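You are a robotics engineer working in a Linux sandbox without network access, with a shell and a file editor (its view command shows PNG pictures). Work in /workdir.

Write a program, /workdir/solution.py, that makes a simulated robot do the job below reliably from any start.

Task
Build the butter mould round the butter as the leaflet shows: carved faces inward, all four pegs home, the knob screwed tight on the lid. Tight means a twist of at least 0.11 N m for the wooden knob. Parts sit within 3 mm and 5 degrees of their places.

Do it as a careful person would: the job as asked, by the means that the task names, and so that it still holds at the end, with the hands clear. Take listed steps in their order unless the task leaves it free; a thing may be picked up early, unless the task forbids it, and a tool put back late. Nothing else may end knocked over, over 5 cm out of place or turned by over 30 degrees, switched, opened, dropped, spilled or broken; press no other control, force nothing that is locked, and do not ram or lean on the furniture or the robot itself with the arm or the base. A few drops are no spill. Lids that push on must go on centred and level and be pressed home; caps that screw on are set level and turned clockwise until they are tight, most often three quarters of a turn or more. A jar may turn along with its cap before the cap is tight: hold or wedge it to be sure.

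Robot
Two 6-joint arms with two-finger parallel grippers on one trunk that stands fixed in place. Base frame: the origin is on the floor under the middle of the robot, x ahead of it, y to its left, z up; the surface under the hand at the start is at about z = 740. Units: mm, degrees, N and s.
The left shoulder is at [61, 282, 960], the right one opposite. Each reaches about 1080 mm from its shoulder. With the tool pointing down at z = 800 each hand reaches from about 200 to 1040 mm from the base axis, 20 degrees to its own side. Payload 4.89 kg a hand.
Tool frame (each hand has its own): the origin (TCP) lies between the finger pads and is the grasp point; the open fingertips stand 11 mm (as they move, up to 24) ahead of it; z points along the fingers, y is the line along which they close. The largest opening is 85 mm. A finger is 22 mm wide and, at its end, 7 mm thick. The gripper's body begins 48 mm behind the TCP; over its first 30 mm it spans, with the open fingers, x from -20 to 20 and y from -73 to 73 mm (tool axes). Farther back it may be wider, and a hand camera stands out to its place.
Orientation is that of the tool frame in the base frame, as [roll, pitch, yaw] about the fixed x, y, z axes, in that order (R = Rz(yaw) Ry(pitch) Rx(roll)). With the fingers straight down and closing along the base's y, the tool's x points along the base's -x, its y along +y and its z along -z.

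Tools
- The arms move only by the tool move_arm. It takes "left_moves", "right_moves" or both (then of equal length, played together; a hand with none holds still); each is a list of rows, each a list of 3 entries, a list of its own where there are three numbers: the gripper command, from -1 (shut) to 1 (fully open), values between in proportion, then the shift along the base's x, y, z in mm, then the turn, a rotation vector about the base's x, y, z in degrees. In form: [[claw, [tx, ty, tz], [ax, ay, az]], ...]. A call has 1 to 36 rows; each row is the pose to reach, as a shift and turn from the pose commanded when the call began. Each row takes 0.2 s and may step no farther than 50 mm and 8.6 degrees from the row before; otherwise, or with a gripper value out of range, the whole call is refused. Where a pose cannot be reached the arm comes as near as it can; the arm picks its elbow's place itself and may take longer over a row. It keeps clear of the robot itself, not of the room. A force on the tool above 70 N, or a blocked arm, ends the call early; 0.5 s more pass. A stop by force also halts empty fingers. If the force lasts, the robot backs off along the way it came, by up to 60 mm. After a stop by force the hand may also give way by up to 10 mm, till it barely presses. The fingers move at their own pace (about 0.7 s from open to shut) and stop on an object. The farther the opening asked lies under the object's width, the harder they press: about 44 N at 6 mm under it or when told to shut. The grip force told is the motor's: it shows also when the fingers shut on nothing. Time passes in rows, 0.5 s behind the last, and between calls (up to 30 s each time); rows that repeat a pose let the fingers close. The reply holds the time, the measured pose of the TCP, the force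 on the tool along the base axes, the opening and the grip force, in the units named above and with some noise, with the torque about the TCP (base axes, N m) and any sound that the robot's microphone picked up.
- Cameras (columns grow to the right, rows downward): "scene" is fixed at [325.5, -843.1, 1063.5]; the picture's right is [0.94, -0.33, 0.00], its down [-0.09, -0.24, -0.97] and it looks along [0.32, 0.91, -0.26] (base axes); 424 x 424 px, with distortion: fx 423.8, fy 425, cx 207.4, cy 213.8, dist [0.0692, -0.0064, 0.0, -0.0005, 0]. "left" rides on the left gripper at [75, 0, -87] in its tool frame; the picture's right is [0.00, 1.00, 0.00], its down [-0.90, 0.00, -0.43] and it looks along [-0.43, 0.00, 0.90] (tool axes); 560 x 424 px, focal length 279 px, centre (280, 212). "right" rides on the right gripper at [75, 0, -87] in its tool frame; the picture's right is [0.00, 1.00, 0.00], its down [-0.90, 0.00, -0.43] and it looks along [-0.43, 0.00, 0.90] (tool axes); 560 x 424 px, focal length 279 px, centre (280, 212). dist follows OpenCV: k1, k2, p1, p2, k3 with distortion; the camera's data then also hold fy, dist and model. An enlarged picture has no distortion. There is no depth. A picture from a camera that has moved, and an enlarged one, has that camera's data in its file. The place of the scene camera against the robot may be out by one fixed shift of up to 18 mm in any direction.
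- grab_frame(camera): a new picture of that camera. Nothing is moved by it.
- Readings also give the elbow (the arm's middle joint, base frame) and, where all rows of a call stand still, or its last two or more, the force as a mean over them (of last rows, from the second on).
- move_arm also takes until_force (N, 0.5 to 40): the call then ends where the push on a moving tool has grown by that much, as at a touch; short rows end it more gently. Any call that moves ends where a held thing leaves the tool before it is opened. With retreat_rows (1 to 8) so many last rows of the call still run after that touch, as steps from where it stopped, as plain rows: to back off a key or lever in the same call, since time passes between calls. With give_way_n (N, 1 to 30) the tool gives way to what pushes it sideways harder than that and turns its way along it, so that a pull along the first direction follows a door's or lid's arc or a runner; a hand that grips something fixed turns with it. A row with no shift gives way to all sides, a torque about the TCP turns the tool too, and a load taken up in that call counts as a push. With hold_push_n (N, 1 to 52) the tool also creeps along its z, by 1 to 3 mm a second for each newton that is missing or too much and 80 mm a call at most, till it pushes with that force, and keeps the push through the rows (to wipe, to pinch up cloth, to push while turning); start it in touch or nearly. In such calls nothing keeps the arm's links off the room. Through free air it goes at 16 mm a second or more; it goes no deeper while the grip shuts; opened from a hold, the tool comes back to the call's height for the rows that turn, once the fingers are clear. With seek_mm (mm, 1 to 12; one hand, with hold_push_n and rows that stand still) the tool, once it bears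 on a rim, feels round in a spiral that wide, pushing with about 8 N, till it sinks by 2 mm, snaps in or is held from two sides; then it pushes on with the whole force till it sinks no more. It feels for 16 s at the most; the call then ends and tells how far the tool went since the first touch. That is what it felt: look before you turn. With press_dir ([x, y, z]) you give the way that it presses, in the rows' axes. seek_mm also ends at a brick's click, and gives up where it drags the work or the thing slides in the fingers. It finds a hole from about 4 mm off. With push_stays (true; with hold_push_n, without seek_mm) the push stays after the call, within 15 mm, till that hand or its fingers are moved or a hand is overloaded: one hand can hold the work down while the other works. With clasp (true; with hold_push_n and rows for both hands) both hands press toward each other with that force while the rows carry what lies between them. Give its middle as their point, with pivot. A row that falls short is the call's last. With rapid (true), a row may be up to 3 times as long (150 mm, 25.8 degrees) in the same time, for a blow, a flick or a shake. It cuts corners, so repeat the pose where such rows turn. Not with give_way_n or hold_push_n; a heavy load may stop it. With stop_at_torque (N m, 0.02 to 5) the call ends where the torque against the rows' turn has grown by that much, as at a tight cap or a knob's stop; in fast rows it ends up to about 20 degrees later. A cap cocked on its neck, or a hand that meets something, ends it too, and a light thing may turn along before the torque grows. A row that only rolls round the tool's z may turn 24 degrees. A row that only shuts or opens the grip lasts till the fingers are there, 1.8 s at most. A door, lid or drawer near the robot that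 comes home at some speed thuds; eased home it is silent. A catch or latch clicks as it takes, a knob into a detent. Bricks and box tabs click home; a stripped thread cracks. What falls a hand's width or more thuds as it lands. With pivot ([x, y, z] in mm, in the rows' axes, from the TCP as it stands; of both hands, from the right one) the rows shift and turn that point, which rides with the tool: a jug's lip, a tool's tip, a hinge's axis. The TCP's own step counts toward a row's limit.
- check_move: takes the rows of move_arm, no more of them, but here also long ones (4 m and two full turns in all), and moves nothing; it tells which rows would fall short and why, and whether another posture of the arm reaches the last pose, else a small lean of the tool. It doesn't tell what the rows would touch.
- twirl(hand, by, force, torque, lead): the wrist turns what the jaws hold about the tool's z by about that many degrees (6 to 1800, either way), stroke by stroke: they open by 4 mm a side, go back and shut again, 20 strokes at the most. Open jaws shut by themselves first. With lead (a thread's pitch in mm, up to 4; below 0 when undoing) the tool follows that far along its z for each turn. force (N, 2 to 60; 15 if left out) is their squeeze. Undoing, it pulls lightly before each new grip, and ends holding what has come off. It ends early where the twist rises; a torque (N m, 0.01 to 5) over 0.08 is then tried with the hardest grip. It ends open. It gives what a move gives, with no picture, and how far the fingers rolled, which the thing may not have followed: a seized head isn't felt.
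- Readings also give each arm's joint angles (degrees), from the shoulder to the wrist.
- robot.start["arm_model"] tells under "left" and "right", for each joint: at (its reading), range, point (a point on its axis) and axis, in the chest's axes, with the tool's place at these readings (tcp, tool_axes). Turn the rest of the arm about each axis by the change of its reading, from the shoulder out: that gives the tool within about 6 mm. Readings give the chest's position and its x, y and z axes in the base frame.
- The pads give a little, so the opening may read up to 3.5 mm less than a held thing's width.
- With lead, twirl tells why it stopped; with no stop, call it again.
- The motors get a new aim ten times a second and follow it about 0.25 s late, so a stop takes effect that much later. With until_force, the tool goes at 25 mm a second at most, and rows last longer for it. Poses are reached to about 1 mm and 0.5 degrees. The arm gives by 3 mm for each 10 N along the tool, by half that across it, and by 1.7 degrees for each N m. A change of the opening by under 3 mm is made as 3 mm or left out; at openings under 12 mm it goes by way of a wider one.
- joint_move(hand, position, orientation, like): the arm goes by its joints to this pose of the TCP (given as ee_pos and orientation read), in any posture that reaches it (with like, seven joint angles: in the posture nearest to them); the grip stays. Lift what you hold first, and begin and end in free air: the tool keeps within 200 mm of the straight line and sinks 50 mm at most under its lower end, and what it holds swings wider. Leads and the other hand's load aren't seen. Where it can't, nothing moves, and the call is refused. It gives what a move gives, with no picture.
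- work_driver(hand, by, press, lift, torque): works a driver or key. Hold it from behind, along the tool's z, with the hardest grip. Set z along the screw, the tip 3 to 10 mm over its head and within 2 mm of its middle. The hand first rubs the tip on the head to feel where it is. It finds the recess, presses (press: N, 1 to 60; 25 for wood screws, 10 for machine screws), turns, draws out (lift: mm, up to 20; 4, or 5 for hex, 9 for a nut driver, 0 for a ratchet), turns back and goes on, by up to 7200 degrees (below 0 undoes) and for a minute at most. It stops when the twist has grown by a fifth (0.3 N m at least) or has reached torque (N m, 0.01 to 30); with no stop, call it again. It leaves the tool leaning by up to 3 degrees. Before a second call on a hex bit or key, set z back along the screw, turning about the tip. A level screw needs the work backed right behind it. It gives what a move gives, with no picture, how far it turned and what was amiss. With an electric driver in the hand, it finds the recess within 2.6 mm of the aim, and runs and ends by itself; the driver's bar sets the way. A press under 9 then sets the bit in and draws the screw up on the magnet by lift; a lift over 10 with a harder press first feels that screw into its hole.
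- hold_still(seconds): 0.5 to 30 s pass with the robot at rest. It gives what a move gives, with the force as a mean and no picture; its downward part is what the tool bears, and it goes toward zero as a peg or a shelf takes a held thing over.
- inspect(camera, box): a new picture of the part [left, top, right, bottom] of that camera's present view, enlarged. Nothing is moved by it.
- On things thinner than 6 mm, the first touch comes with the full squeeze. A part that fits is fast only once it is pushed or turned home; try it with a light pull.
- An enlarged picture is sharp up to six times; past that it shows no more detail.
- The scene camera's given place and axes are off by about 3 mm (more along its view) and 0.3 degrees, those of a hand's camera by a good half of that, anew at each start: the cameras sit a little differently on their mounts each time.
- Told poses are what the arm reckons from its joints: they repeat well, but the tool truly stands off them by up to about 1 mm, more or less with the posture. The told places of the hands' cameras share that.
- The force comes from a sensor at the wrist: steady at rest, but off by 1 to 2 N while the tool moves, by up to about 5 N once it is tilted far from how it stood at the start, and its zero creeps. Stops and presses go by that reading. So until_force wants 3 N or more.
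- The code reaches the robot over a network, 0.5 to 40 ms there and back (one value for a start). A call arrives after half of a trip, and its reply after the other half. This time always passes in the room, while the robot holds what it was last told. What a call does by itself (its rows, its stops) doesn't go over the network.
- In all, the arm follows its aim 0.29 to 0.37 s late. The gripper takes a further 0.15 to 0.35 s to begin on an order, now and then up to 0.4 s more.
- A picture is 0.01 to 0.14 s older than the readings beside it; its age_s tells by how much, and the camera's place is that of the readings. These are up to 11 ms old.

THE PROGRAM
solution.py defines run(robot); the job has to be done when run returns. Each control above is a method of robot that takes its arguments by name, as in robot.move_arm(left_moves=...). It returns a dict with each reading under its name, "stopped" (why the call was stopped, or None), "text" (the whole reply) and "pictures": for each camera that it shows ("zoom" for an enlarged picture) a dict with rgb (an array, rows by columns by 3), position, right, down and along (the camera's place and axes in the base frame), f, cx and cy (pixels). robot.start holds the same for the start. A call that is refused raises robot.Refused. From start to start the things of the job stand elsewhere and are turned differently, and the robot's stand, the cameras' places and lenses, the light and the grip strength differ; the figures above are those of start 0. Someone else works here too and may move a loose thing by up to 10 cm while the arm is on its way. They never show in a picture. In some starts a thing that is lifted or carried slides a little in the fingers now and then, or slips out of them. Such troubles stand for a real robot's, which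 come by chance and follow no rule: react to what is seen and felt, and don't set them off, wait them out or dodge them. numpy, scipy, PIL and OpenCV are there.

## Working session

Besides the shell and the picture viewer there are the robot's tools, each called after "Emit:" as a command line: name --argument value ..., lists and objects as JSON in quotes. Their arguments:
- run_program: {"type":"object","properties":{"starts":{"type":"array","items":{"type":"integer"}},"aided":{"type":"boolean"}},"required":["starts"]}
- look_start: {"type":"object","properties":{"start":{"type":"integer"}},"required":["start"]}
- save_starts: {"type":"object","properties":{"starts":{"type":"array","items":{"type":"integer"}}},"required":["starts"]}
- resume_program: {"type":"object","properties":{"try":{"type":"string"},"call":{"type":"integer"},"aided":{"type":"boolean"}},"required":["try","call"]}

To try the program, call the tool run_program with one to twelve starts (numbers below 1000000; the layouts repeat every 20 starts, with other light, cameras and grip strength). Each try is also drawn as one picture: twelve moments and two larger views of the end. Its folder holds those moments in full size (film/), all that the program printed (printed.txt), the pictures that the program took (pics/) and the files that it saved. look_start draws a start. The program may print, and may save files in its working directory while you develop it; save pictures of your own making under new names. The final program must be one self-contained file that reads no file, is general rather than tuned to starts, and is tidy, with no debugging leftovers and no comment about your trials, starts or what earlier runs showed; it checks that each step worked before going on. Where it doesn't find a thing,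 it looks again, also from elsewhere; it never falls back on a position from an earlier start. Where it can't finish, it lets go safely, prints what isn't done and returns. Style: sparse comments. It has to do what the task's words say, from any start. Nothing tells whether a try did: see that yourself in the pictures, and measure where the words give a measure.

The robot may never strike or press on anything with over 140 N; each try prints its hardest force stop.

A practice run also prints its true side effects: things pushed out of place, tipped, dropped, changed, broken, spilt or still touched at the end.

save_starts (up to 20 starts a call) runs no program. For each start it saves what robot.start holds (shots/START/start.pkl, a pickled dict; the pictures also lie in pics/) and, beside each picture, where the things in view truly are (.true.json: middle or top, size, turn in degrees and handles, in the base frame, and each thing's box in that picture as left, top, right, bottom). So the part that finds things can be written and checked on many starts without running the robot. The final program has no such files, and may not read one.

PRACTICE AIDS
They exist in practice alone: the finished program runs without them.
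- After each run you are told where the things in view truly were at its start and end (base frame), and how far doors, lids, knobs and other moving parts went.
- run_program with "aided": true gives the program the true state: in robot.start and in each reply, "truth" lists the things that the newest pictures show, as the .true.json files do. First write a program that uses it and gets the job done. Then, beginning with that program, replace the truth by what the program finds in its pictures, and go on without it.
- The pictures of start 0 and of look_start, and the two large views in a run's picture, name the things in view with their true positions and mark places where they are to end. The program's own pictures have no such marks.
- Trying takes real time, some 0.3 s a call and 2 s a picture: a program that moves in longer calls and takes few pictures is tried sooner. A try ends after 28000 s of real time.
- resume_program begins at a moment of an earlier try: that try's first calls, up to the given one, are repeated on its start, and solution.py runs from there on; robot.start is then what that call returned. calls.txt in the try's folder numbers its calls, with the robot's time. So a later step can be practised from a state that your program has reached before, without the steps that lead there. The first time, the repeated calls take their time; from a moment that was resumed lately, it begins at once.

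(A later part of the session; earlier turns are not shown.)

Emit:
run_program --starts '[1,4,5,6,7,8]' --aided true

```text
start 1: the program ran to its end; ended at 749 s after 359 calls; force stops 0; side effects: none; picture: runs/020_start1/film.png
truly, at the start (base frame, mm): marble bed middle [517.0, 21.0, 756.0], turned -31.0 degrees; end board middle [442.0, -235.0, 785.0], turned -26.0 degrees; carved side middle [622.0, 318.0, 785.0], turned -103.0 degrees; end board middle [493.0, -259.0, 785.0], turned -26.0 degrees; carved side middle [676.0, 305.0, 785.0], turned -103.0 degrees; locking peg middle [669.0, -195.0, 785.0], turned -98.0 degrees; locking peg middle [663.0, -243.0, 785.0], turned -98.0 degrees; locking peg middle [657.0, -290.0, 785.0], turned -98.0 degrees; locking peg middle [650.0, -338.0, 785.0], turned -98.0 degrees; cold butter middle [440.0, 276.0, 771.0], turned -107.0 degrees; mould lid middle [523.0, -446.0, 757.0], turned 9.0 degrees; wooden knob middle [745.0, -230.0, 759.0], turned 72.0 degrees; peg block middle [660.0, -266.0, 760.0], turned -98.0 degrees; short draining stand middle [467.0, -247.0, 750.0], turned -116.0 degrees; long draining stand middle [649.0, 311.0, 750.0], turned -103.0 degrees; leaflet middle [855.0, 113.0, 873.0], turned -95.0 degrees
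truly, at the end (base frame, mm): marble bed middle [517.0, 21.0, 756.0], turned -31.0 degrees; end board middle [459.0, 58.0, 800.0], turned -32.0 degrees; carved side middle [497.0, -10.0, 800.0], turned 147.0 degrees; end board middle [574.0, -15.0, 800.0], turned -32.0 degrees; carved side middle [537.0, 53.0, 800.0], turned -33.0 degrees; locking peg middle [487.0, 101.0, 819.0], turned 147.0 degrees; locking peg middle [602.0, 28.0, 820.0], turned 148.0 degrees; locking peg middle [432.0, 15.0, 820.0], turned 148.0 degrees; cold butter middle [516.0, 22.0, 800.0], turned 149.0 degrees; mould lid middle [517.0, 21.0, 844.0], turned -32.0 degrees; wooden knob middle [517.0, 21.0, 869.0], turned 101.0 degrees; blue dish middle [440.0, 276.0, 746.0], turned -107.0 degrees; short draining stand middle [467.0, -247.0, 750.0], turned -116.0 degrees; long draining stand middle [649.0, 311.0, 750.0], turned -103.0 degrees
  fit BED    0.87/80 d [-0.4  0.4  0.   0.   0.  -0. ] err [0.  0.2 0.2] yaw -0.2 tilt 0
    fit LID    0.92/101 d [ 0.1 -0.3  0.   0.   0.  -0.1] err [ 0.8 -0.5  0.5] yaw -0.2 tilt 0
    feel short 0.2  off [ 0.7 -0.4  0.2] F [0.7, 0.3, -0.3] call 341
    feel short 6.5 STOP off [0.5 0.5 6.5] F [0.0, -0.2, 0.3] call 342
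    !! call 343 t 598.4 twirl ['fingers rolled: 720.0', 'strokes: 6'] 85.3 53.2
    !! call 345 t 653.6 twirl ['fingers rolled: 720.0', 'strokes: 6'] 85.3 53.2
    !! call 347 t 709.1 twirl ['fingers rolled: 720.0', 'strokes: 6'] 85.3 52.4
    !! call 349 t 723.2 twirl ['fingers rolled: 14.0', 'strokes: 2', 'stopped: the twist at the wrist rose to the torque asked for'] 85.3 52.9
    !! call 351 t 737.2 twirl ['fingers rolled: 7.0', 'strokes: 2', 'stopped: the twist at the wrist rose to the torque asked for'] 85.3 52.9
> review right 0 t=740 call 353 real 2234
  view 56 t=744 call 357 right at [516.8  20.6 954.8 -31.5   0.2] w 85.3 ff 0.1 f 279
    fit BED    0.92/124 d [ 0.1 -0.3  0.   0.   0.  -0. ] err [0.  0.5 0.2] yaw -0.3 tilt 0
    fit END    0.89/56 d [-0.2 -1.2  0.   0.   0.  -0.7] err [ 0.8 -0.2 -0.5] yaw 0.2 tilt 0
    fit END    0.88/78 d [-0.5  1.5  0.   0.   0.  -0.9] err [ 1.3 -0.6 -0.5] yaw -0.0 tilt 0
    fit BUTTER 0.00/0 d [-0.  0.  0.  0.  0.  0.] err [ 0.8 -0.3  0. ] yaw 0.8 tilt 0
    fit BUTTER 0.00/0 d [-0.  0.  0.  0.  0.  0.] err [ 0.8 -0.3  0. ] yaw 0.8 tilt 0
    fit SIDE   0.83/65 d [ 0.3 -0.3  0.   0.   0.  -1.3] err [ 1.1 -0.5 -0.5] yaw 0.4 tilt 1
    fit SIDE   0.76/74 d [ 1.2  1.   0.   0.   0.  -1.4] err [ 0.9 -0.7 -0.5] yaw 0.5 tilt 0
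    fit PEG    0.92/34 d [ 0.5 -0.6  0.   0.   0.  -0.8] err [ 0.5 -1.1 -0.7] yaw 0.3 tilt 1
    fit PEG    0.82/48 d [-1.8  0.6  0.   0.   0.   0.4] err [ 1.2 -0.1 -0.7] yaw 1.9 tilt 1
    fit PEG    0.92/33 d [-1.2 -1.5  0.   0.   0.  -0.3] err [ 0.  -0.1  0.3] yaw 1.4 tilt 0
    fit PEG    0.83/46 d [-0.1  1.7  0.   0.   0.   0.1] err [ 1.3 -0.4 -0.7] yaw 1.6 tilt 0
    fit LID    0.78/97 d [-0.7 -0.8  0.   0.   0.  -0.4] err [0.9 0.1 0.5] yaw 0.4 tilt 0
    fit KNOB   0.87/47 d [-0.6 -0.6  0.   0.   0.  -0. ] err [ 0.7 -0.1 -0.2] yaw 47.8 tilt 0
    end +1 [67.8 -1.3 -0.6] end -1 [-69.1   1.6  -0.8] butter [ 0.3 -0.   1.1] side +1 [-0.4 37.2 -1.3] side -1 [ -1.9 -37.2 178.7] peg +1 +1 [68.3 50.4 -0.4] peg -1 -1 [-70.3 -50.2   1.1] peg +1 -1 [ 66.8 -52.3  -0.4] peg -1 +1 [-68.2  52.1  -0.2] lid [-0.9 -0.1 -0.3] knob [-0.8  0.2  0.1]
sunk 3.5
The mould is built.
real 2253

start 4: the program ran to its end; ended at 147 s after 92 calls; force stops 0; side effects: none; picture: runs/020_start4/film.png
truly, at the start (base frame, mm): marble bed middle [553.0, 5.0, 756.0], turned -29.0 degrees; end board middle [442.0, -236.0, 785.0], turned 0.0 degrees; carved side middle [598.0, 272.0, 785.0], turned -110.0 degrees; end board middle [498.0, -236.0, 785.0], turned 0.0 degrees; carved side middle [651.0, 254.0, 785.0], turned -110.0 degrees; locking peg middle [706.0, -183.0, 785.0], turned -88.0 degrees; locking peg middle [707.0, -231.0, 785.0], turned -88.0 degrees; locking peg middle [708.0, -279.0, 785.0], turned -88.0 degrees; locking peg middle [710.0, -327.0, 785.0], turned -88.0 degrees; cold butter middle [409.0, 250.0, 771.0], turned -78.0 degrees; mould lid middle [551.0, -387.0, 757.0], turned -11.0 degrees; wooden knob middle [757.0, -484.0, 759.0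], turned 177.0 degrees; short draining stand middle [470.0, -236.0, 750.0], turned -90.0 degrees; peg block middle [708.0, -255.0, 760.0], turned -88.0 degrees; long draining stand middle [625.0, 263.0, 750.0], turned -110.0 degrees; blue dish middle [409.0, 250.0, 746.0], turned -78.0 degrees
truly, at the end (base frame, mm): marble bed middle [553.0, 5.0, 756.0], turned -29.0 degrees; end board middle [494.0, 38.0, 800.0], turned -29.0 degrees; carved side middle [598.0, 272.0, 785.0], turned -110.0 degrees; end board middle [612.0, -27.0, 800.0], turned -28.0 degrees; carved side middle [651.0, 254.0, 785.0], turned -110.0 degrees; locking peg middle [706.0, -183.0, 785.0], turned -88.0 degrees; locking peg middle [707.0, -231.0, 785.0], turned -88.0 degrees; locking peg middle [708.0, -279.0, 785.0], turned -88.0 degrees; locking peg middle [710.0, -327.0, 785.0], turned -88.0 degrees; cold butter middle [409.0, 250.0, 771.0], turned -77.0 degrees; mould lid middle [551.0, -387.0, 757.0], turned -11.0 degrees; wooden knob middle [757.0, -484.0, 759.0], turned 177.0 degrees; short draining stand middle [470.0, -236.0, 750.0], turned -90.0 degrees; long draining stand middle [625.0, 263.0, 750.0], turned -110.0 degrees; blue dish middle [409.0, 250.0, 746.0], turned -78.0 degrees; leaflet middle [869.0, -77.0, 873.0], turned -96.0 degrees
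0
    end +1 [67.9 -0.7  0.2]
> add_end right -1 t=78 call 44 real 228
> fetch right t=78 call 44 real 228
  view 14 t=84 call 48 right at [ 497.5 -235.6  873.1   89.8    0. ] w 30.0 ff 0.0 f 416
    fit END    0.92/150 d [ 0.1 -0.6  0.   0.   0.  -0.1] err [ 0.1 -0.2  0.5] yaw -0.3 tilt 0
    feel short -0.4  off [ 0.5  0.5 -0.4] F [-0.7, 0.0, 0.8] call 50
    grip 0.0 -> w 16.0 ff 26.2
  view 15 t=95 call 56 right at [612.2 -27.9 859.   61.5   0.2] w 16.0 ff 26.3 f 279
    fit END    0.76/107 d [ 0.  -0.   0.3 -0.  -0.   0. ] err [-1.  -0.2  0. ] yaw -0.5 tilt 0
    fit BED    0.86/307 d [-0.1 -0.6  0.   0.   0.  -0. ] err [-0.8  0.2  0.2] yaw 0.2 tilt 0
    feel short 0.0  off [ 0.3 -0.3  0. ] F [-0.2, -0.3, 0.3] call 58
    feel short 13.4 STOP off [ 0.2  0.1 13.4] F [-0.7, -0.1, 0.5] call 59
    grip 26.0 -> w 26.0 ff 0.1
> review right 0 t=104 call 61 real 290
  view 16 t=109 call 65 right at [552.2   5.6 954.8 -28.8   0.1] w 85.1 ff 0.0 f 279
    fit BED    0.86/361 d [-0.1  0.5  0.   0.   0.   0. ] err [-1.  -0.3  0.2] yaw 0.2 tilt 0
    fit END    0.90/165 d [-0.1  0.   0.   0.   0.  -0. ] err [-1.  -0.  -0.5] yaw 0.4 tilt 0
    fit END    0.83/240 d [-0.3 -0.8  0.   0.   0.   0.3] err [ 0.2 -0.5 -0.5] yaw -0.5 tilt 0
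    end +1 [67.8 -0.7  0.2] end -1 [-68.3  -0.8   0.3]
> add_butter left t=114 call 67 real 311
> fetch left t=114 call 67 real 311
  view 17 t=116 call 69 left at [ 499.5  279.7 1080.    -0.     0.2] w 85.1 ff 0.0 f 279
    detect BUTTER 0.88/82@410,249 0.49/97@581,232
  view 18 t=122 call 72 left at [410.  250.4 849.1 -78.1   0.4] w 64.4 ff 0.0 f 484
    fit BUTTER 0.97/88 d [0.2 0.1 0.  0.  0.  0. ] err [1.2 0.1 0.5] yaw -0.1 tilt 0
    feel short 0.6  off [0.5 0.1 0.6] F [0.1, -0.4, -0.1] call 74
    grip 57.0 -> w 57.1 ff 0.2
    grip 51.8 -> w 52.4 ff 0.5
    grip 50.3 -> w 50.1 ff 1.6
    grip 57.0 -> w 56.8 ff 0.0
    grip 51.6 -> w 52.1 ff 0.2
    grip 50.0 -> w 49.6 ff 1.7
    grip 57.0 -> w 56.8 ff 0.0
    grip 51.3 -> w 51.5 ff 0.0
    grip 49.4 -> w 49.6 ff 2.3
    !! call 84 t 138.9 move_arm ['stopped in row 3 (left hand): the held thing left the tool; the commanded pose is now the measured one'] 49.6 85.1
  view 19 t=147 call 90 left at [552.5   4.7 896.5 -28.7   0.3] w 48.7 ff 0.0 f 279
Not finished: the butter slipped out of the fingers
  view 20 t=147 call 91 left at [552.5   4.7 896.5 -28.7   0.3] w 48.7 ff 0.0 f 279
  view 21 t=147 call 92 right at [ 400.1 -479.9 1079.5   -0.1    0.1] w 85.1 ff 0.1 f 279
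real 387

start 5: the program ran to its end; ended at 141 s after 89 calls; force stops 0; side effects: none; picture: runs/020_start5/film.png
truly, at the start (base frame, mm): marble bed middle [707.0, 112.0, 756.0], turned -12.0 degrees; end board middle [532.0, -132.0, 785.0], turned -12.0 degrees; carved side middle [728.0, 417.0, 785.0], turned -86.0 degrees; end board middle [587.0, -143.0, 785.0], turned -12.0 degrees; carved side middle [784.0, 421.0, 785.0], turned -86.0 degrees; locking peg middle [788.0, -85.0, 785.0], turned -96.0 degrees; locking peg middle [782.0, -133.0, 785.0], turned -96.0 degrees; locking peg middle [777.0, -180.0, 785.0], turned -96.0 degrees; locking peg middle [772.0, -228.0, 785.0], turned -96.0 degrees; cold butter middle [628.0, 381.0, 771.0], turned -88.0 degrees; mould lid middle [681.0, -313.0, 757.0], turned 0.0 degrees; wooden knob middle [553.0, -255.0, 759.0], turned -122.0 degrees; short draining stand middle [559.0, -137.0, 750.0], turned -102.0 degrees; peg block middle [780.0, -156.0, 760.0], turned -96.0 degrees; long draining stand middle [756.0, 419.0, 750.0], turned -86.0 degrees; blue dish middle [628.0, 381.0, 746.0], turned -88.0 degrees
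truly, at the end (base frame, mm): marble bed middle [707.0, 112.0, 756.0], turned -12.0 degrees; end board middle [774.0, 98.0, 800.0], turned -12.0 degrees; carved side middle [728.0, 417.0, 785.0], turned -86.0 degrees; end board middle [641.0, 127.0, 800.0], turned -12.0 degrees; carved side middle [784.0, 421.0, 785.0], turned -86.0 degrees; locking peg middle [788.0, -85.0, 785.0], turned -96.0 degrees; locking peg middle [782.0, -133.0, 785.0], turned -96.0 degrees; locking peg middle [777.0, -180.0, 785.0], turned -96.0 degrees; locking peg middle [772.0, -228.0, 785.0], turned -96.0 degrees; cold butter middle [667.0, 263.0, 767.0], turned -167.0 degrees; mould lid middle [681.0, -313.0, 757.0], turned 0.0 degrees; wooden knob middle [553.0, -255.0, 759.0], turned -122.0 degrees; leaflet middle [986.0, 57.0, 873.0], turned -96.0 degrees; peg block middle [780.0, -156.0, 760.0], turned -96.0 degrees; blue dish middle [628.0, 383.0, 746.0], turned -88.0 degrees; short draining stand middle [559.0, -137.0, 750.0], turned -102.0 degrees
.3 tilt 0
    end +1 [68.  -0.7 -0.1]
> add_end right -1 t=74 call 44 real 220
> fetch right t=74 call 44 real 220
  view 14 t=80 call 48 right at [ 531.9 -132.5  872.9   78.     0.2] w 29.9 ff 0.1 f 415
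    fit END    0.92/150 d [ 0.5 -0.7  0.   0.   0.   0.1] err [-0.4  0.4  0.5] yaw -0.1 tilt 0
    feel short 0.4  off [ 0.2 -0.2  0.4] F [0.3, -0.1, 0.5] call 50
    grip 0.0 -> w 16.1 ff 22.6
  view 15 t=91 call 56 right at [773.7  97.4 859.7  78.    0.2] w 16.1 ff 23.1 f 279
    fit END    0.57/114 d [-0.  0. -0.  0. -0. -0.] err [-0.3 -0.4 -0.5] yaw -0.0 tilt 0
    fit END    0.57/114 d [-0.2  0.   0.1  0.  -0.1 -0. ] err [-0.3 -0.5 -0.4] yaw -0.0 tilt 0
    fit BED    0.87/305 d [ 0.1 -0.6  0.   0.   0.   0.1] err [0.2 0.1 0.2] yaw -0.2 tilt 0
    feel short 0.2  off [0.3 0.3 0.2] F [0.4, 0.6, -0.1] call 58
    feel short 13.2 STOP off [ 0.8  0.5 13.2] F [-0.1, -0.2, 2.1] call 59
    grip 26.0 -> w 26.0 ff 0.0
> review right 0 t=100 call 61 real 283
  view 16 t=105 call 65 right at [707.6 112.6 955.  -11.9   0.2] w 85.3 ff 0.0 f 279
    fit BED    0.88/362 d [-0.3  0.5  0.   0.   0.  -0.1] err [ 0.3 -0.4  0.2] yaw -0.3 tilt 0
    fit END    0.90/165 d [ 0.3 -0.   0.   0.   0.   0. ] err [-0.3 -0.2 -0.5] yaw -0.3 tilt 0
    fit END    0.77/240 d [-0.1 -0.8  0.   0.   0.   0.1] err [ 0.  -0.1 -0.5] yaw -0.2 tilt 0
    end +1 [68.3 -0.7 -0.1] end -1 [-68.1  -0.8   0.1]
> add_butter left t=111 call 67 real 304
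> fetch left t=111 call 67 real 304
  view 17 t=113 call 69 left at [ 499.9  279.6 1079.4   -0.1    0.1] w 85.3 ff 0.1 f 279
    detect BUTTER 0.95/103@628,381 0.47/100@578,385 0.29/109@722,375
  view 18 t=120 call 72 left at [628.7 381.4 849.   92.3   0.4] w 64.5 ff 0.1 f 484
    fit BUTTER 0.86/88 d [-0.6  0.1  0.   0.   0.  -0.5] err [ 0.5 -0.2  0.5] yaw -0.1 tilt 0
    feel short -0.0  off [-0.1 -0.  -0. ] F [0.0, 0.4, 0.8] call 74
    grip 57.0 -> w 57.2 ff 0.1
    grip 51.8 -> w 52.5 ff 0.1
    grip 50.4 -> w 52.5 ff 0.0
    grip 50.2 -> w 52.5 ff 0.0
    grip 50.0 -> w 49.9 ff 1.8
    grip 57.0 -> w 57.2 ff 0.0
    grip 51.6 -> w 52.0 ff 0.0
    grip 49.9 -> w 49.9 ff 2.3
    !! call 85 t 138.9 move_arm ['heard: thud'] 48.9 85.3
  view 19 t=140 call 87 left at [706.9 111.4 895.2 -12.5   0.1] w 48.9 ff 0.1 f 279
Not finished: the butter slipped out of the fingers
  view 20 t=140 call 88 left at [706.9 111.4 895.2 -12.5   0.1] w 48.9 ff 0.1 f 279
  view 21 t=140 call 89 right at [ 399.7 -479.7 1080.1   -0.2    0.2] w 85.3 ff 0.0 f 279
real 374

start 6: the program ran to its end; ended at 800 s after 367 calls; force stops 0; side effects: none; picture: runs/020_start6/film.png
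truly, at the start (base frame, mm): marble bed middle [580.0, 10.0, 756.0], turned -26.0 degrees; end board middle [531.0, -275.0, 785.0], turned 25.0 degrees; carved side middle [655.0, 279.0, 785.0], turned -97.0 degrees; end board middle [581.0, -251.0, 785.0], turned 25.0 degrees; carved side middle [711.0, 272.0, 785.0], turned -97.0 degrees; locking peg middle [667.0, -194.0, 785.0], turned -87.0 degrees; locking peg middle [669.0, -242.0, 785.0], turned -87.0 degrees; locking peg middle [672.0, -290.0, 785.0], turned -87.0 degrees; locking peg middle [674.0, -338.0, 785.0], turned -87.0 degrees; cold butter middle [486.0, 251.0, 771.0], turned -121.0 degrees; mould lid middle [860.0, -371.0, 757.0], turned -38.0 degrees; wooden knob middle [596.0, -490.0, 759.0], turned 48.0 degrees; peg block middle [670.0, -266.0, 760.0], turned -87.0 degrees; short draining stand middle [556.0, -263.0, 750.0], turned -65.0 degrees; long draining stand middle [683.0, 275.0, 750.0], turned -97.0 degrees; blue dish middle [486.0, 251.0, 746.0], turned -121.0 degrees
truly, at the end (base frame, mm): marble bed middle [580.0, 10.0, 756.0], turned -26.0 degrees; end board middle [641.0, -21.0, 800.0], turned 154.0 degrees; carved side middle [564.0, -24.0, 800.0], turned 153.0 degrees; end board middle [520.0, 40.0, 800.0], turned 153.0 degrees; carved side middle [597.0, 43.0, 800.0], turned -27.0 degrees; locking peg middle [542.0, 86.0, 820.0], turned 153.0 degrees; locking peg middle [618.0, -67.0, 819.0], turned 153.0 degrees; locking peg middle [664.0, 24.0, 819.0], turned -27.0 degrees; locking peg middle [497.0, -5.0, 819.0], turned -27.0 degrees; cold butter middle [581.0, 9.0, 800.0], turned 155.0 degrees; mould lid middle [581.0, 9.0, 844.0], turned -26.0 degrees; wooden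 knob middle [581.0, 9.0, 869.0], turned 112.0 degrees; blue dish middle [486.0, 251.0, 746.0], turned -121.0 degrees; short draining stand middle [556.0, -263.0, 750.0], turned -65.0 degrees
0.82/56 d [ 0.  -0.   1.5 -0.  -0.   0. ] err [-0.1  0.4  0.9] yaw -48.3 tilt 1
    fit BED    0.93/82 d [ 0.   0.3  0.   0.   0.  -0. ] err [0.2 0.3 0.2] yaw 0.6 tilt 0
    fit LID    0.86/101 d [-0.1 -0.5  0.   0.   0.  -0.1] err [0.  1.  0.5] yaw 0.0 tilt 0
    feel short -0.2  off [ 0.  -0.  -0.2] F [0.0, 0.0, -0.5] call 349
    feel short 6.1 STOP off [0.3 0.2 6.1] F [0.0, 0.1, 0.6] call 350
    !! call 351 t 643.4 twirl ['fingers rolled: 720.0', 'strokes: 6'] 85.3 52.1
    !! call 353 t 700.7 twirl ['fingers rolled: 720.0', 'strokes: 6'] 85.3 52.1
    !! call 355 t 757.4 twirl ['fingers rolled: 720.0', 'strokes: 6'] 85.3 52.5
    !! call 357 t 772.1 twirl ['fingers rolled: 12.0', 'strokes: 2', 'stopped: the twist at the wrist rose to the torque asked for'] 85.3 52.7
    !! call 359 t 787.2 twirl ['fingers rolled: 6.0', 'strokes: 2', 'stopped: the twist at the wrist rose to the torque asked for'] 85.3 52.7
> review right 0 t=790 call 361 real 2352
  view 56 t=794 call 365 right at [580.3   9.9 955.4 -25.4   0.1] w 85.3 ff 0.1 f 279
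    fit BED    0.89/142 d [-0.  -0.2 -0.   0.   0.   0. ] err [0.3 0.5 0.2] yaw 0.6 tilt 0
    fit END    0.85/57 d [ 0.9 -0.9  0.   0.   0.  -0.8] err [-0.7  0.9 -0.5] yaw 0.8 tilt 0
    fit END    0.90/78 d [ 0.5  1.3  0.   0.   0.  -1. ] err [ 0.8  0.5 -0.5] yaw -0.3 tilt 0
    fit BUTTER 0.78/14 d [-1.1  0.2 -0.   0.   0.  -0.3] err [1.7 0.4 0. ] yaw -0.0 tilt 0
    fit SIDE   0.80/77 d [ 0.8  0.5  0.   0.   0.  -1. ] err [ 0.6  0.3 -0.5] yaw 0.4 tilt 0
    fit SIDE   0.82/71 d [ 0.3  1.   0.   0.   0.  -0.9] err [ 0.   0.8 -0.5] yaw 0.3 tilt 0
    fit PEG    0.93/33 d [ 1.2 -0.9  0.   0.   0.  -0.4] err [ 0.  -0.3  0.3] yaw 1.1 tilt 0
    fit PEG    0.87/46 d [-0.2  1.1  0.   0.   0.  -0.3] err [0.8 1.1 0.3] yaw 1.6 tilt 0
    fit PEG    0.96/33 d [-0.5 -1.3  0.   0.   0.  -0.4] err [ 0.3  0.9 -0.7] yaw 0.9 tilt 0
    fit PEG    0.90/47 d [ 2.   1.6 -0.   0.   0.  -0.6] err [1.3 0.5 0.3] yaw 0.5 tilt 0
    fit LID    0.89/97 d [0.  0.3 0.  0.  0.  0.5] err [-0.   0.9  0.5] yaw 0.5 tilt 0
    fit KNOB   0.88/47 d [ 0.1  0.5  0.   0.   0.  -0. ] err [-0.2  0.8 -0.2] yaw 42.0 tilt 0
    end +1 [68.1 -1.3 -0.8] end -1 [-68.9   1.5  -0.9] butter [-2.7 -0.   0.4] side +1 [-0.5 37.6 -1.2] side -1 [ -0.8 -37.3 178.7] peg +1 +1 [68.4 49.9 -0.6] peg -1 -1 [-70.1 -49.4   0. ] peg +1 -1 [ 67.1 -52.7  -0.7] peg -1 +1 [-68.2  52.8  -1.1] lid [-0.9  0.2 -0.1] knob [-0.8  0.4 -0.6]
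sunk 5.199999999999932
The mould is built.
real 2384

start 7: the program ran to its end; ended at 755 s after 354 calls; force stops 0; side effects: none; picture: runs/020_start7/film.png
truly, at the start (base frame, mm): marble bed middle [528.0, -32.0, 756.0], turned -174.0 degrees; end board middle [488.0, -270.0, 785.0], turned -13.0 degrees; carved side middle [661.0, 198.0, 785.0], turned -88.0 degrees; end board middle [543.0, -283.0, 785.0], turned -13.0 degrees; carved side middle [717.0, 200.0, 785.0], turned -88.0 degrees; locking peg middle [633.0, -284.0, 785.0], turned -80.0 degrees; locking peg middle [642.0, -331.0, 785.0], turned -80.0 degrees; locking peg middle [650.0, -378.0, 785.0], turned -80.0 degrees; locking peg middle [658.0, -425.0, 785.0], turned -80.0 degrees; cold butter middle [558.0, 223.0, 771.0], turned -90.0 degrees; mould lid middle [778.0, -528.0, 757.0], turned -44.0 degrees; wooden knob middle [806.0, -207.0, 759.0], turned -54.0 degrees; peg block middle [646.0, -355.0, 760.0], turned -80.0 degrees; short draining stand middle [516.0, -276.0, 750.0], turned -103.0 degrees; blue dish middle [558.0, 223.0, 746.0], turned -90.0 degrees; long draining stand middle [689.0, 199.0, 750.0], turned -88.0 degrees
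truly, at the end (base frame, mm): marble bed middle [528.0, -32.0, 756.0], turned -174.0 degrees; end board middle [460.0, -37.0, 800.0], turned 5.0 degrees; carved side middle [526.0, 5.0, 800.0], turned 4.0 degrees; end board middle [596.0, -27.0, 800.0], turned 5.0 degrees; carved side middle [531.0, -69.0, 800.0], turned -176.0 degrees; locking peg middle [592.0, 24.0, 819.0], turned 4.0 degrees; locking peg middle [600.0, -77.0, 819.0], turned 4.0 degrees; locking peg middle [465.0, -88.0, 820.0], turned 4.0 degrees; locking peg middle [456.0, 14.0, 820.0], turned 4.0 degrees; cold butter middle [528.0, -31.0, 800.0], turned 6.0 degrees; mould lid middle [528.0, -32.0, 844.0], turned 4.0 degrees; wooden knob middle [528.0, -32.0, 869.0], turned -19.0 degrees; short draining stand middle [516.0, -276.0, 750.0], turned -103.0 degrees; peg block middle [646.0, -355.0, 760.0], turned -80.0 degrees
/93 d [-0.1  0.2  0.   0.   0.   0. ] err [-0.4 -0.   0.2] yaw -0.3 tilt 0
    fit LID    0.80/69 d [0.2 0.  0.  0.  0.  0.2] err [-0.4  0.5  0.5] yaw 0.2 tilt 0
    feel short 0.2  off [-0.6  0.2  0.2] F [-0.4, 0.5, 0.8] call 336
    feel short 6.5 STOP off [-0.1  0.6  6.5] F [-0.5, 0.9, 2.1] call 337
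    !! call 338 t 600.0 twirl ['fingers rolled: 720.0', 'strokes: 6'] 85.1 52.1
    !! call 340 t 657.0 twirl ['fingers rolled: 720.0', 'strokes: 6'] 85.1 52.1
    !! call 342 t 714.0 twirl ['fingers rolled: 720.0', 'strokes: 6'] 85.1 52.1
    !! call 344 t 728.6 twirl ['fingers rolled: 13.0', 'strokes: 2', 'stopped: the twist at the wrist rose to the torque asked for'] 85.1 52.5
    !! call 346 t 743.5 twirl ['fingers rolled: 5.0', 'strokes: 2', 'stopped: the twist at the wrist rose to the torque asked for'] 85.1 52.1
> review right 0 t=746 call 348 real 2328
  view 58 t=750 call 352 right at [527.1 -31.4 955.5   5.5   0.1] w 85.1 ff 0.1 f 279
    fit BED    0.88/127 d [ 0.1  0.   0.   0.   0.  -0.1] err [-0.4  0.   0.2] yaw -0.4 tilt 0
    fit END    0.89/77 d [-0.4 -1.5  0.   0.   0.  -1. ] err [ 0.2  0.5 -0.5] yaw -0.1 tilt 0
    fit END    0.76/61 d [-0.5  0.6  0.   0.   0.  -0.3] err [-0.3 -0.1 -0.5] yaw 0.1 tilt 0
    fit BUTTER 0.00/0 d [ 0.  0.  0.  0.  0. -0.] err [-0.  -0.6  0. ] yaw -0.4 tilt 0
    fit BUTTER 0.00/0 d [ 0.  0.  0.  0.  0. -0.] err [-0.  -0.6  0. ] yaw -0.4 tilt 0
    fit SIDE   0.80/67 d [ 0.9  0.4  0.   0.   0.  -1.1] err [-0.5  0.2 -0.5] yaw 0.5 tilt 0
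    fit SIDE   0.76/71 d [ 1.   0.5  0.   0.   0.  -1.2] err [ 0.2  0.3 -0.5] yaw 0.4 tilt 0
    fit PEG    0.82/47 d [ 0.5 -1.5  0.   0.   0.  -0.3] err [-0.3  0.1  0.3] yaw 1.6 tilt 0
    fit PEG    0.94/33 d [-1.   0.4  0.   0.   0.  -0.6] err [-0.9 -0.1 -0.7] yaw 1.0 tilt 1
    fit PEG    0.83/47 d [-1.6 -1.8  0.   0.   0.  -0.1] err [ 0.7 -0.2  0.3] yaw 0.4 tilt 0
    fit PEG    0.92/34 d [ 0.1  1.3  0.   0.   0.  -0.4] err [-0.3  0.2 -0.7] yaw 1.0 tilt 1
    fit LID    0.71/97 d [-1.2 -0.  -0.   0.   0.  -1.1] err [-0.5  0.4  0.5] yaw 1.0 tilt 0
    fit KNOB   0.89/47 d [-1.3 -0.   0.   0.   0.  -0. ] err [-0.7  0.3 -0.2] yaw 25.1 tilt 0
    end +1 [68.8 -1.2 -0.7] end -1 [-68.1   1.6  -0.5] butter [0.3 0.3 0. ] side +1 [ 1.5 37.3 -1.1] side -1 [ -0.  -36.9 178.8] peg +1 +1 [69.2 49.6 -0. ] peg -1 -1 [-68.7 -49.6  -0.6] peg +1 -1 [ 68.3 -52.1  -1.2] peg -1 +1 [-67.1  53.   -0.6] lid [-0.1  0.4 -0.6] knob [-0.3  0.4  0.5]
sunk 4.199999999999932
The mould is built.
real 2348

start 8: the program ran to its end; ended at 139 s after 88 calls; force stops 0; side effects: none; picture: runs/020_start8/film.png
truly, at the start (base frame, mm): marble bed middle [481.0, 9.0, 756.0], turned -37.0 degrees; end board middle [535.0, -260.0, 785.0], turned -2.0 degrees; carved side middle [644.0, 306.0, 785.0], turned -100.0 degrees; end board middle [591.0, -262.0, 785.0], turned -2.0 degrees; carved side middle [699.0, 296.0, 785.0], turned -100.0 degrees; locking peg middle [681.0, -212.0, 785.0], turned -90.0 degrees; locking peg middle [681.0, -260.0, 785.0], turned -90.0 degrees; locking peg middle [681.0, -308.0, 785.0], turned -90.0 degrees; locking peg middle [681.0, -356.0, 785.0], turned -90.0 degrees; cold butter middle [512.0, 298.0, 771.0], turned -95.0 degrees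; mould lid middle [394.0, -277.0, 757.0], turned -24.0 degrees; wooden knob middle [798.0, -265.0, 759.0], turned -79.0 degrees; short draining stand middle [563.0, -261.0, 750.0], turned -92.0 degrees; peg block middle [681.0, -284.0, 760.0], turned -90.0 degrees; long draining stand middle [672.0, 301.0, 750.0], turned -100.0 degrees; blue dish middle [512.0, 298.0, 746.0], turned -95.0 degrees
truly, at the end (base frame, mm): marble bed middle [481.0, 9.0, 756.0], turned -37.0 degrees; end board middle [535.0, -31.0, 800.0], turned -37.0 degrees; carved side middle [644.0, 306.0, 785.0], turned -100.0 degrees; end board middle [427.0, 50.0, 800.0], turned -37.0 degrees; carved side middle [699.0, 296.0, 785.0], turned -100.0 degrees; locking peg middle [681.0, -212.0, 785.0], turned -90.0 degrees; locking peg middle [681.0, -260.0, 785.0], turned -90.0 degrees; locking peg middle [681.0, -308.0, 785.0], turned -90.0 degrees; locking peg middle [681.0, -356.0, 785.0], turned -90.0 degrees; cold butter middle [512.0, 296.0, 771.0], turned -94.0 degrees; mould lid middle [394.0, -277.0, 757.0], turned -24.0 degrees; wooden knob middle [798.0, -265.0, 759.0], turned -79.0 degrees; blue dish middle [512.0, 298.0, 746.0], turned -95.0 degrees; long draining stand middle [672.0, 301.0, 750.0], turned -100.0 degrees; short draining stand middle [563.0, -261.0, 750.0], turned -92.0 degrees
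-0.6  0.   0.   0.   0.3] err [ 0.4  0.  -0.5] yaw 0.2 tilt 0
    end +1 [67.8 -0.6  0.3]
> add_end right -1 t=75 call 44 real 219
> fetch right t=75 call 44 real 219
  view 14 t=82 call 48 right at [ 535.8 -260.   872.9   87.7    0.1] w 30.5 ff 0.0 f 416
    fit END    0.95/151 d [ 0.4  0.2  0.   0.   0.  -0. ] err [0.3 0.  0.5] yaw -0.3 tilt 0
    feel short -0.6  off [-0.1  0.2 -0.6] F [-0.5, 0.4, -0.3] call 50
    grip 0.0 -> w 15.9 ff 38.5
  view 15 t=94 call 56 right at [535.9 -31.7 858.4  53.    0.1] w 15.9 ff 39.2 f 279
    fit END    0.74/123 d [ 0.  -0.1 -2.5 -0.  -0.   0.1] err [-0.2  0.1  0.7] yaw 0.1 tilt 0
    fit BED    0.87/308 d [ 0.5 -0.   0.   0.   0.   0.1] err [-0.4 -0.   0.2] yaw 0.0 tilt 0
    feel short 0.3  off [-0.1  0.2  0.3] F [-0.2, 1.0, -0.4] call 58
    feel short 14.4 STOP off [ 0.6  0.6 14.4] F [-0.2, 0.7, 0.2] call 59
    grip 26.0 -> w 25.9 ff 0.0
> review right 0 t=103 call 61 real 283
  view 16 t=108 call 65 right at [480.8   9.2 955.2 -36.7   0.3] w 85.3 ff 0.1 f 279
    fit BED    0.88/369 d [-0.3 -0.1  0.   0.   0.  -0.1] err [-0.1 -0.1  0.2] yaw -0.1 tilt 0
    fit END    0.87/176 d [-0.1 -0.   0.   0.   0.   0. ] err [ 0.3  0.3 -0.5] yaw 0.2 tilt 0
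    fit END    0.84/240 d [-0.3 -1.1  0.   0.   0.   0.1] err [ 1.  -0.3 -0.5] yaw -0.0 tilt 0
    end +1 [67.7 -0.6  0.3] end -1 [-68.3  -1.1   0.1]
> add_butter left t=113 call 67 real 304
> fetch left t=113 call 67 real 304
  view 17 t=115 call 69 left at [ 499.9  279.8 1080.1    0.1    0.1] w 85.3 ff 0.0 f 279
    detect BUTTER 0.96/90@512,298 0.52/102@638,262 0.45/104@646,310
  view 18 t=121 call 72 left at [512.6 299.4 849.   85.3   0.2] w 64.5 ff 0.1 f 483
    fit BUTTER 0.95/88 d [-0.3  0.4  0.   0.   0.  -0.2] err [0.4 0.6 0.5] yaw -0.1 tilt 0
    feel short -0.3  off [ 0.2 -0.1 -0.3] F [0.5, -0.3, 0.7] call 74
    grip 57.0 -> w 57.2 ff 0.1
    grip 51.8 -> w 52.4 ff 0.3
    grip 50.3 -> w 50.0 ff 1.7
    grip 57.0 -> w 56.7 ff 0.0
    grip 51.6 -> w 52.1 ff 0.1
    grip 50.0 -> w 52.1 ff 0.1
    grip 49.8 -> w 52.1 ff 0.0
    grip 49.6 -> w 52.1 ff 0.1
    grip 49.3 -> w 49.7 ff 2.4
    !! call 85 t 138.0 move_arm ['stopped in row 5 (left hand): the held thing left the tool; the commanded pose is now the measured one'] 48.9 85.3
Not finished: the butter slipped out of the fingers
  view 19 t=139 call 87 left at [511.7 298.7 930.2  84.8   0.1] w 48.9 ff 0.1 f 279
  view 20 t=139 call 88 right at [ 400.3 -479.6 1079.8    0.1    0.2] w 85.3 ff 0.1 f 279
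real 364
```

```bash
cd /workdir; ls runs; ls tmp; for s in 1 6 7; do echo == $s; grep -A14 "^> fetch left" runs/020_start$s/printed.txt | sed -n 1,22p | grep -E "grip|!!|BUTTER"; done
```

```text
002_start1
003_start1
004_start1
006_start1
007_start1
008_start1
009_start1
010_start1
011_start1
012_start0
013_start0
014_start0
015_start0
016_start0
017_start0
018_start0
019_start0
019_start2
019_start3
020_start1
020_start4
020_start5
020_start6
020_start7
020_start8
a.png
b.png
col.py
dump.py
dump.txt
ed.py
fitbutter.py
lay.py
leaf.png
lib0.py
lib1.py
m0.png
m1.png
m1.py
m2.py
mont.py
o.png
rect.py
show.py
t1.py
t2.py
tune.py
tune1.txt
tune2.txt
vz.py
== 1
    detect BUTTER 0.95/82@439,275 0.38/100@614,276
    fit BUTTER 0.86/88 d [ 0.2  0.   0.   0.   0.  -0.2] err [-0.8  0.   0.5] yaw 0.1 tilt 0
    grip 57.0 -> w 57.2 ff 0.0
    grip 51.8 -> w 52.4 ff 0.0
    grip 50.3 -> w 50.5 ff 1.6
    grip 57.0 -> w 57.2 ff 0.0
    grip 51.6 -> w 52.1 ff 0.1
    grip 50.0 -> w 50.0 ff 1.7
    grip 57.0 -> w 56.7 ff 0.0
    grip 51.3 -> w 52.1 ff 0.1
    grip 50.0 -> w 50.0 ff 1.3
== 6
    detect BUTTER 0.97/88@486,251 0.59/103@652,234 0.42/105@664,330
    fit BUTTER 0.91/88 d [-0.3  0.4  0.   0.   0.   0.1] err [0.1 0.2 0.5] yaw -0.3 tilt 0
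    grip 57.0 -> w 57.1 ff 0.0
    grip 51.8 -> w 52.5 ff 0.1
    grip 50.4 -> w 52.5 ff 0.1
    grip 50.2 -> w 52.5 ff 0.1
    grip 50.0 -> w 50.0 ff 1.5
    grip 57.0 -> w 57.1 ff 0.0
    grip 51.6 -> w 52.1 ff 0.0
    grip 50.0 -> w 50.0 ff 1.7
    grip 57.0 -> w 56.7 ff 0.0
== 7
    detect BUTTER 0.89/96@558,221 0.69/104@661,238
    fit BUTTER 0.95/88 d [0.6 0.2 0.  0.  0.  0.3] err [ 0.2 -0.8  0.5] yaw 0.3 tilt 0
    grip 57.0 -> w 57.1 ff 0.0
    grip 51.8 -> w 52.5 ff 0.0
    grip 50.4 -> w 52.5 ff 0.1
    grip 50.2 -> w 52.5 ff 0.0
    grip 50.0 -> w 50.2 ff 2.0
    grip 57.0 -> w 56.8 ff 0.0
    grip 51.6 -> w 52.1 ff 0.0
    grip 50.0 -> w 52.1 ff 0.1
    grip 49.8 -> w 52.1 ff 0.1
```

View /workdir/runs/020_start1/film.png

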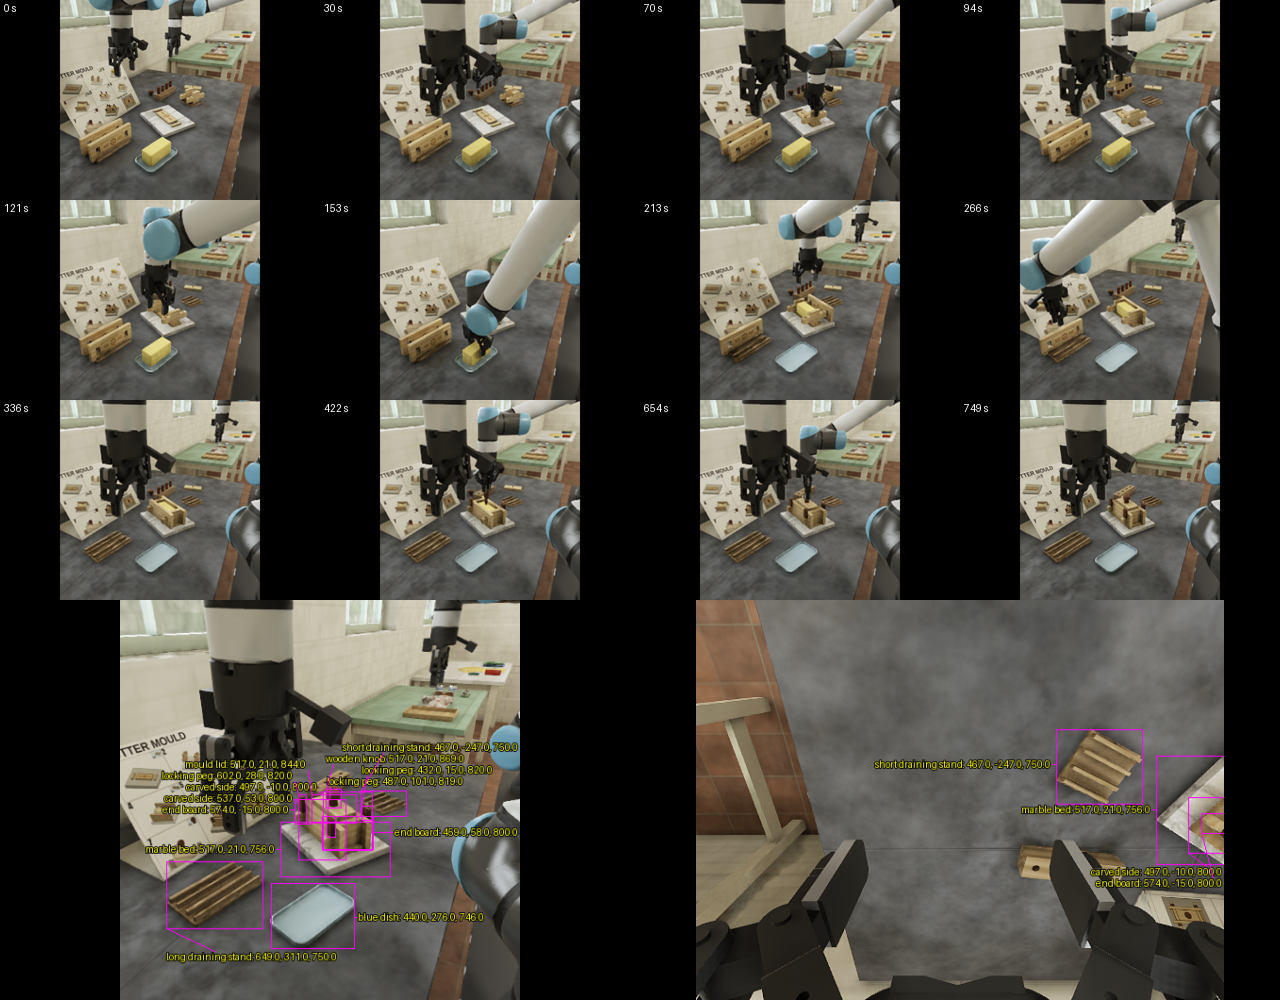

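```bash
cd /workdir; for r in 013 014 015 016; do echo "=== $r"; wc -l runs/${r}_start0/printed.txt; head -c 2500 runs/${r}_start0/printed.txt; done
```

```text
=== 013
63 runs/013_start0/printed.txt
52
  open 52 dz 0 w 52.4 ff 0.0 F [-0.2, 0.1, 0.2] z [537.3, 343.7, 786.7] None
  hold 52.4 0.1 [-0.1, 0.4, 0.4]
  open 52 dz 10 w 52.4 ff 0.0 F [0.0, 0.0, -0.4] z [537.2, 343.9, 796.4] None
  hold 52.4 0.1 [0.0, -0.1, -0.4] [0.02, 0.0, -0.01]
  open 52 dz -10 w 52.4 ff 0.0 F [-0.4, 0.0, 0.2] z [537.5, 344.0, 786.8] None
  open 60 dz 0 w 60.4 ff 0.0 F [-0.3, 0.0, 0.4] z [537.5, 344.0, 786.8] None
51
  open 51 dz 0 w 51.2 ff 0.0 F [-0.4, 0.0, 0.2] z [537.5, 344.0, 786.8] None
  hold 51.2 0.0 [-0.4, 0.0, 0.0]
  open 51 dz 10 w 51.2 ff 0.1 F [-0.2, 0.2, -0.4] z [537.4, 343.7, 796.4] None
  hold 51.2 0.1 [-0.1, 0.3, -0.4] [-0.03, -0.01, 0.0]
  open 51 dz -10 w 51.2 ff 0.3 F [-0.3, 0.3, 0.2] z [537.6, 343.9, 786.9] None
  open 60 dz 0 w 60.4 ff 0.0 F [-0.2, -0.1, 0.1] z [537.6, 343.9, 786.9] None
50.5
  open 50.5 dz 0 w 50.4 ff 0.7 F [-0.2, 0.0, 0.0] z [537.6, 343.9, 787.0] None
  hold 50.4 0.4 [-0.2, 0.0, 0.2]
  open 50.5 dz 10 w 50.4 ff 0.3 F [-0.5, 0.6, -1.4] z [537.5, 343.8, 795.9] None
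  hold 50.4 1.3 [-0.3, 0.2, -1.0] [-0.04, -0.05, 0.0]
  open 50.5 dz -10 w 50.8 ff 2.7 F [0.3, 0.3, 2.6] z [537.7, 343.9, 787.5] None
  open 60 dz 0 w 60.0 ff 0.0 F [-0.1, 0.4, 0.5] z [537.5, 343.7, 786.1] None
50
  open 50 dz 0 w 50.4 ff 0.8 F [0.0, 0.2, 0.5] z [537.5, 343.7, 786.2] None
  hold 50.4 0.8 [0.0, 0.5, 0.5]
  open 50 dz 10 w 50.4 ff 1.1 F [-0.6, 0.2, -2.0] z [537.4, 343.9, 796.0] None
  hold 50.4 0.9 [-0.6, 0.3, -1.7] [-0.05, -0.07, 0.0]
  open 50 dz -10 w 50.8 ff 3.3 F [-0.7, 0.4, 3.0] z [538.1, 343.7, 788.1] None
  open 60 dz 0 w 60.8 ff 0.0 F [-0.2, 0.4, 0.2] z [537.0, 344.1, 787.0] None
49.5
  open 49.5 dz 0 w 48.8 ff 5.0 F [-0.4, 0.2, 0.2] z [537.1, 344.1, 787.2] None
  hold 48.8 5.3 [-0.2, 0.6, 0.5]
  open 49.5 dz 10 w 48.4 ff 4.4 F [-0.5, 0.1, -2.9] z [537.5, 344.1, 796.5] None
  hold 48.4 4.2 [-0.2, 0.3, -3.1] [-0.05, -0.03, 0.0]
  open 49.5 dz -10 w 48.8 ff 4.9 F [-0.5, 0.1, -0.2] z [538.1, 343.8, 787.1] None
  open 60 dz 0 w 60.4 ff 0.0 F [-0.1, 0.2, 0.7] z [537.2, 344.0, 787.0] None
49
  open 49 dz 0 w 48.4 ff 5.4 F [-0.8, 0.1, 3.0] z [537.2, 344.0, 787.1] None
  hold 48.4 6.2 [-0.6, -0.1, 2.9]
  open 49 dz 10 w 48.4 ff 4.8 F [-0.6, 0.3, -3.2] z [537.5, 343.8, 796.6] None
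  hold 48.4 5.0 [-0.6, 0.3, -3.2] [-0.04, -0.09, 0.01]
  open 49 dz -10 w 48.4 ff 5.0 F [-0.5, 0.2, -1.3] z [537.5, 344.0, 787.1] None
  open 60 dz 0 w 60.4 ff 0.1 F [-0.5, 0.3, 0.3] z [537.5, 344.0, 786.3] None
48.5
  open 48.5 dz 0 w 49.2 ff 3.0 F [-0.4, 0.3, 0.4] z [537.5, 344.0, === 014
11 runs/014_start0/printed.txt
66 49.5 [(66.4, 50.0, 1.7, ''), (65.6, 48.8, 5.1, ''), (66.4, 50.0, 1.7, ''), (66.0, 48.8, 4.5, ''), (65.6, 48.8, 5.0, ''), (66.8, 50.0, 0.0, 'stopped in row 1 (left hand): the held thing left the tool; the commanded pose is now the measured one'), (66.0, 50.0, 0.0, ''), (66.0, 50.0, 0.1, '')]
66 49 [(66.0, 48.8, 0.0, ''), (66.0, 48.8, 0.0, ''), (66.0, 48.8, 0.1, ''), (66.0, 48.8, 0.0, ''), (66.0, 48.8, 0.1, ''), (66.0, 48.8, 0.2, ''), (66.0, 48.8, 0.0, ''), (66.0, 48.8, 0.1, '')]
54 49.5 [(54.0, 50.0, 0.1, ''), (54.0, 50.0, 0.0, ''), (54.0, 50.0, 0.0, ''), (54.0, 50.0, 0.1, ''), (54.0, 50.0, 0.0, ''), (54.0, 50.0, 0.0, ''), (54.0, 50.0, 0.0, ''), (54.0, 50.0, 0.0, '')]
54 49 [(54.0, 48.8, 0.0, ''), (54.0, 48.8, 0.2, ''), (54.0, 48.8, 0.0, ''), (54.0, 48.8, 0.0, ''), (54.0, 48.8, 0.2, ''), (54.0, 48.8, 0.0, ''), (54.0, 48.8, 0.1, ''), (54.0, 48.8, 0.1, '')]
54 48.5 [(54.0, 48.8, 0.0, ''), (54.0, 48.8, 0.1, ''), (54.0, 48.8, 0.1, ''), (54.0, 48.8, 0.0, '')]
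54 48 [(54.0, 48.0, 0.0, ''), (54.0, 48.0, 0.2, ''), (54.0, 48.0, 0.0, ''), (54.0, 48.0, 0.0, '')]
54 47.5 [(54.0, 48.0, 0.1, ''), (54.0, 48.0, 0.0, ''), (54.0, 48.0, 0.2, ''), (54.0, 48.0, 0.0, '')]
54 47 [(54.0, 47.2, 0.8, ''), (54.4, 47.6, 1.5, ''), (54.4, 47.6, 0.7, ''), (54.4, 47.6, 0.2, '')]
54 46.5 [(53.6, 45.6, 5.3, ''), (54.8, 47.2, 2.0, ''), (54.0, 45.6, 4.5, ''), (54.8, 47.2, 1.4, '')]
54 46 [(54.0, 46.8, 2.3, ''), (54.4, 46.0, 4.7, ''), (53.6, 46.4, 2.6, ''), (54.4, 45.6, 5.6, '')]
54 45 [(54.4, 46.0, 0.2, 'stopped in row 1 (left hand): the held thing left the tool; the commanded pose is now the measured one'), (54.0, 45.2, 0.0, ''), (54.0, 45.2, 0.1, ''), (54.0, 45.2, 0.1, '')]
=== 015
2 runs/015_start0/printed.txt
53 50 53.2>50.4/0.7/1.6 53.6>50.8/0.7/1.6 53.6>50.8/0.5/1.6 53.6>50.0/1.3/1.7 53.2>50.4/1.1/1.6 53.2>50.4/0.8/1.6 53.6>50.8/0.2/1.6 53.6>50.0/2.0/1.6 53.2>50.4/0.8/1.6 53.2>50.4/1.1/1.6 53.6>50.8/0.6/1.7 53.6>50.0/1.1/1.6 53.2>50.4/1.1/1.6 53.2>50.4/0.5/1.6
53 49.5 53.6>50.0/2.2/1.6 52.8>48.8/4.2/1.6 53.6>48.8/4.1/1.1 52.8>48.8/5.1/1.6 53.6>50.0/1.3/1.6 52.8>48.8/5.3/1.6 53.6>50.0/1.4/1.6 52.8>48.8/4.1/1.6 53.6>48.8/4.5/1.3 52.8>48.8/4.3/1.6 52.8>48.8/4.7/1.6 52.8>48.8/4.5/1.6 52.8>48.8/4.5/1.6 53.6>49.2/0.2/1.6 STOP
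=== 016
33 runs/016_start0/printed.txt
49.0: 60.0>49.2/1.3 | 49.2: 60.0>49.2/1.3 | 49.4: 60.0>50.0/1.3 | 49.6: 60.0>50.0/1.3 | 49.8: 60.0>50.0/1.3 | 50.0: 60.0>50.0/1.3 | 50.2: 60.0>50.0/1.3 | 50.4: 60.0>51.2/1.3 | 50.6: 60.0>51.2/1.3 | 50.8: 60.0>51.2/1.3 | 51.0: 60.0>51.2/1.3 | 51.4: 60.0>52.0/1.4 | 51.8: 60.0>52.0/1.3
49.0: 52.0>49.2/1.6 | 49.2: 53.2>49.2/1.6 | 49.4: 53.2>50.0/1.6 | 49.6: 53.2>50.0/1.6 | 49.8: 53.2>50.0/1.6 | 50.0: 53.2>50.0/1.7 | 50.2: 53.2>50.0/1.7 | 50.4: 53.2>50.0/1.6 | 50.6: 53.2>50.0/1.6 | 50.8: 53.2>50.0/1.6 | 51.0: 52.8>50.0/1.6 | 51.4: 52.8>52.8/0.9 | 51.8: 52.8>52.8/0.9
t: 210.1
left_ee_pos: [537.2, 343.7, 786.6]
left_orientation: [-179.8, -0.1, -115.2]
left_force: [0.1, 0.3, 0.3]
left_mean force: [-0.14, 0.26, 0.26]
left_wrist_torque: [-0.06, 0.0, 0.02]
left_grip_width: 66.4
left_finger_force: 0.0
left_joint angles: [-7.1, 20.7, 0.0, 126.3, 147.2, 89.8, 57.7]
left_elbow: [210.1, 432.0, 1358.1]
right_ee_pos: [399.7, -479.7, 1079.8]
right_orientation: [179.8, -0.1, 180.0]
right_force: [-0.2, -0.4, -0.1]
right_mean force: [0.14, -0.25, 0.04]
right_wrist_torque: [0.05, -0.01, -0.01]
right_grip_width: 52.8
right_finger_force: 0.0
right_joint angles: [-32.9, -24.0, 0.0, 117.8, 93.6, 89.9, -32.9]
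right_elbow: [-80.9, -320.0, 1348.1]
right joints allow a turn about the tool's z of: [200.0, -140.0]
chest position: [-0.2, 0.0, 960.0]
chest axes: [[1.0, 0.0, 0.0], [0.0, 1.0, 0.0], [0.0, 0.0, 1.0]]
4 58.4 50.4 0.8 1.6000000000000227 None
4 58.4 50.0 1.8 1.700000000000017 None
4 58.0 49.6 2.3 2.4000000000000057 None
8 58.4 51.6 0.0 2.3000000000000114 None
8 58.4 51.6 0.1 2.5 None
8 58.4 51.6 0.0 2.5 None
12 58.4 50.8 0.7 3.0999999999999943 None
12 58.4 51.6 0.0 3.0999999999999943 None
12 58.4 49.6 1.8 3.9000000000000057 None
```

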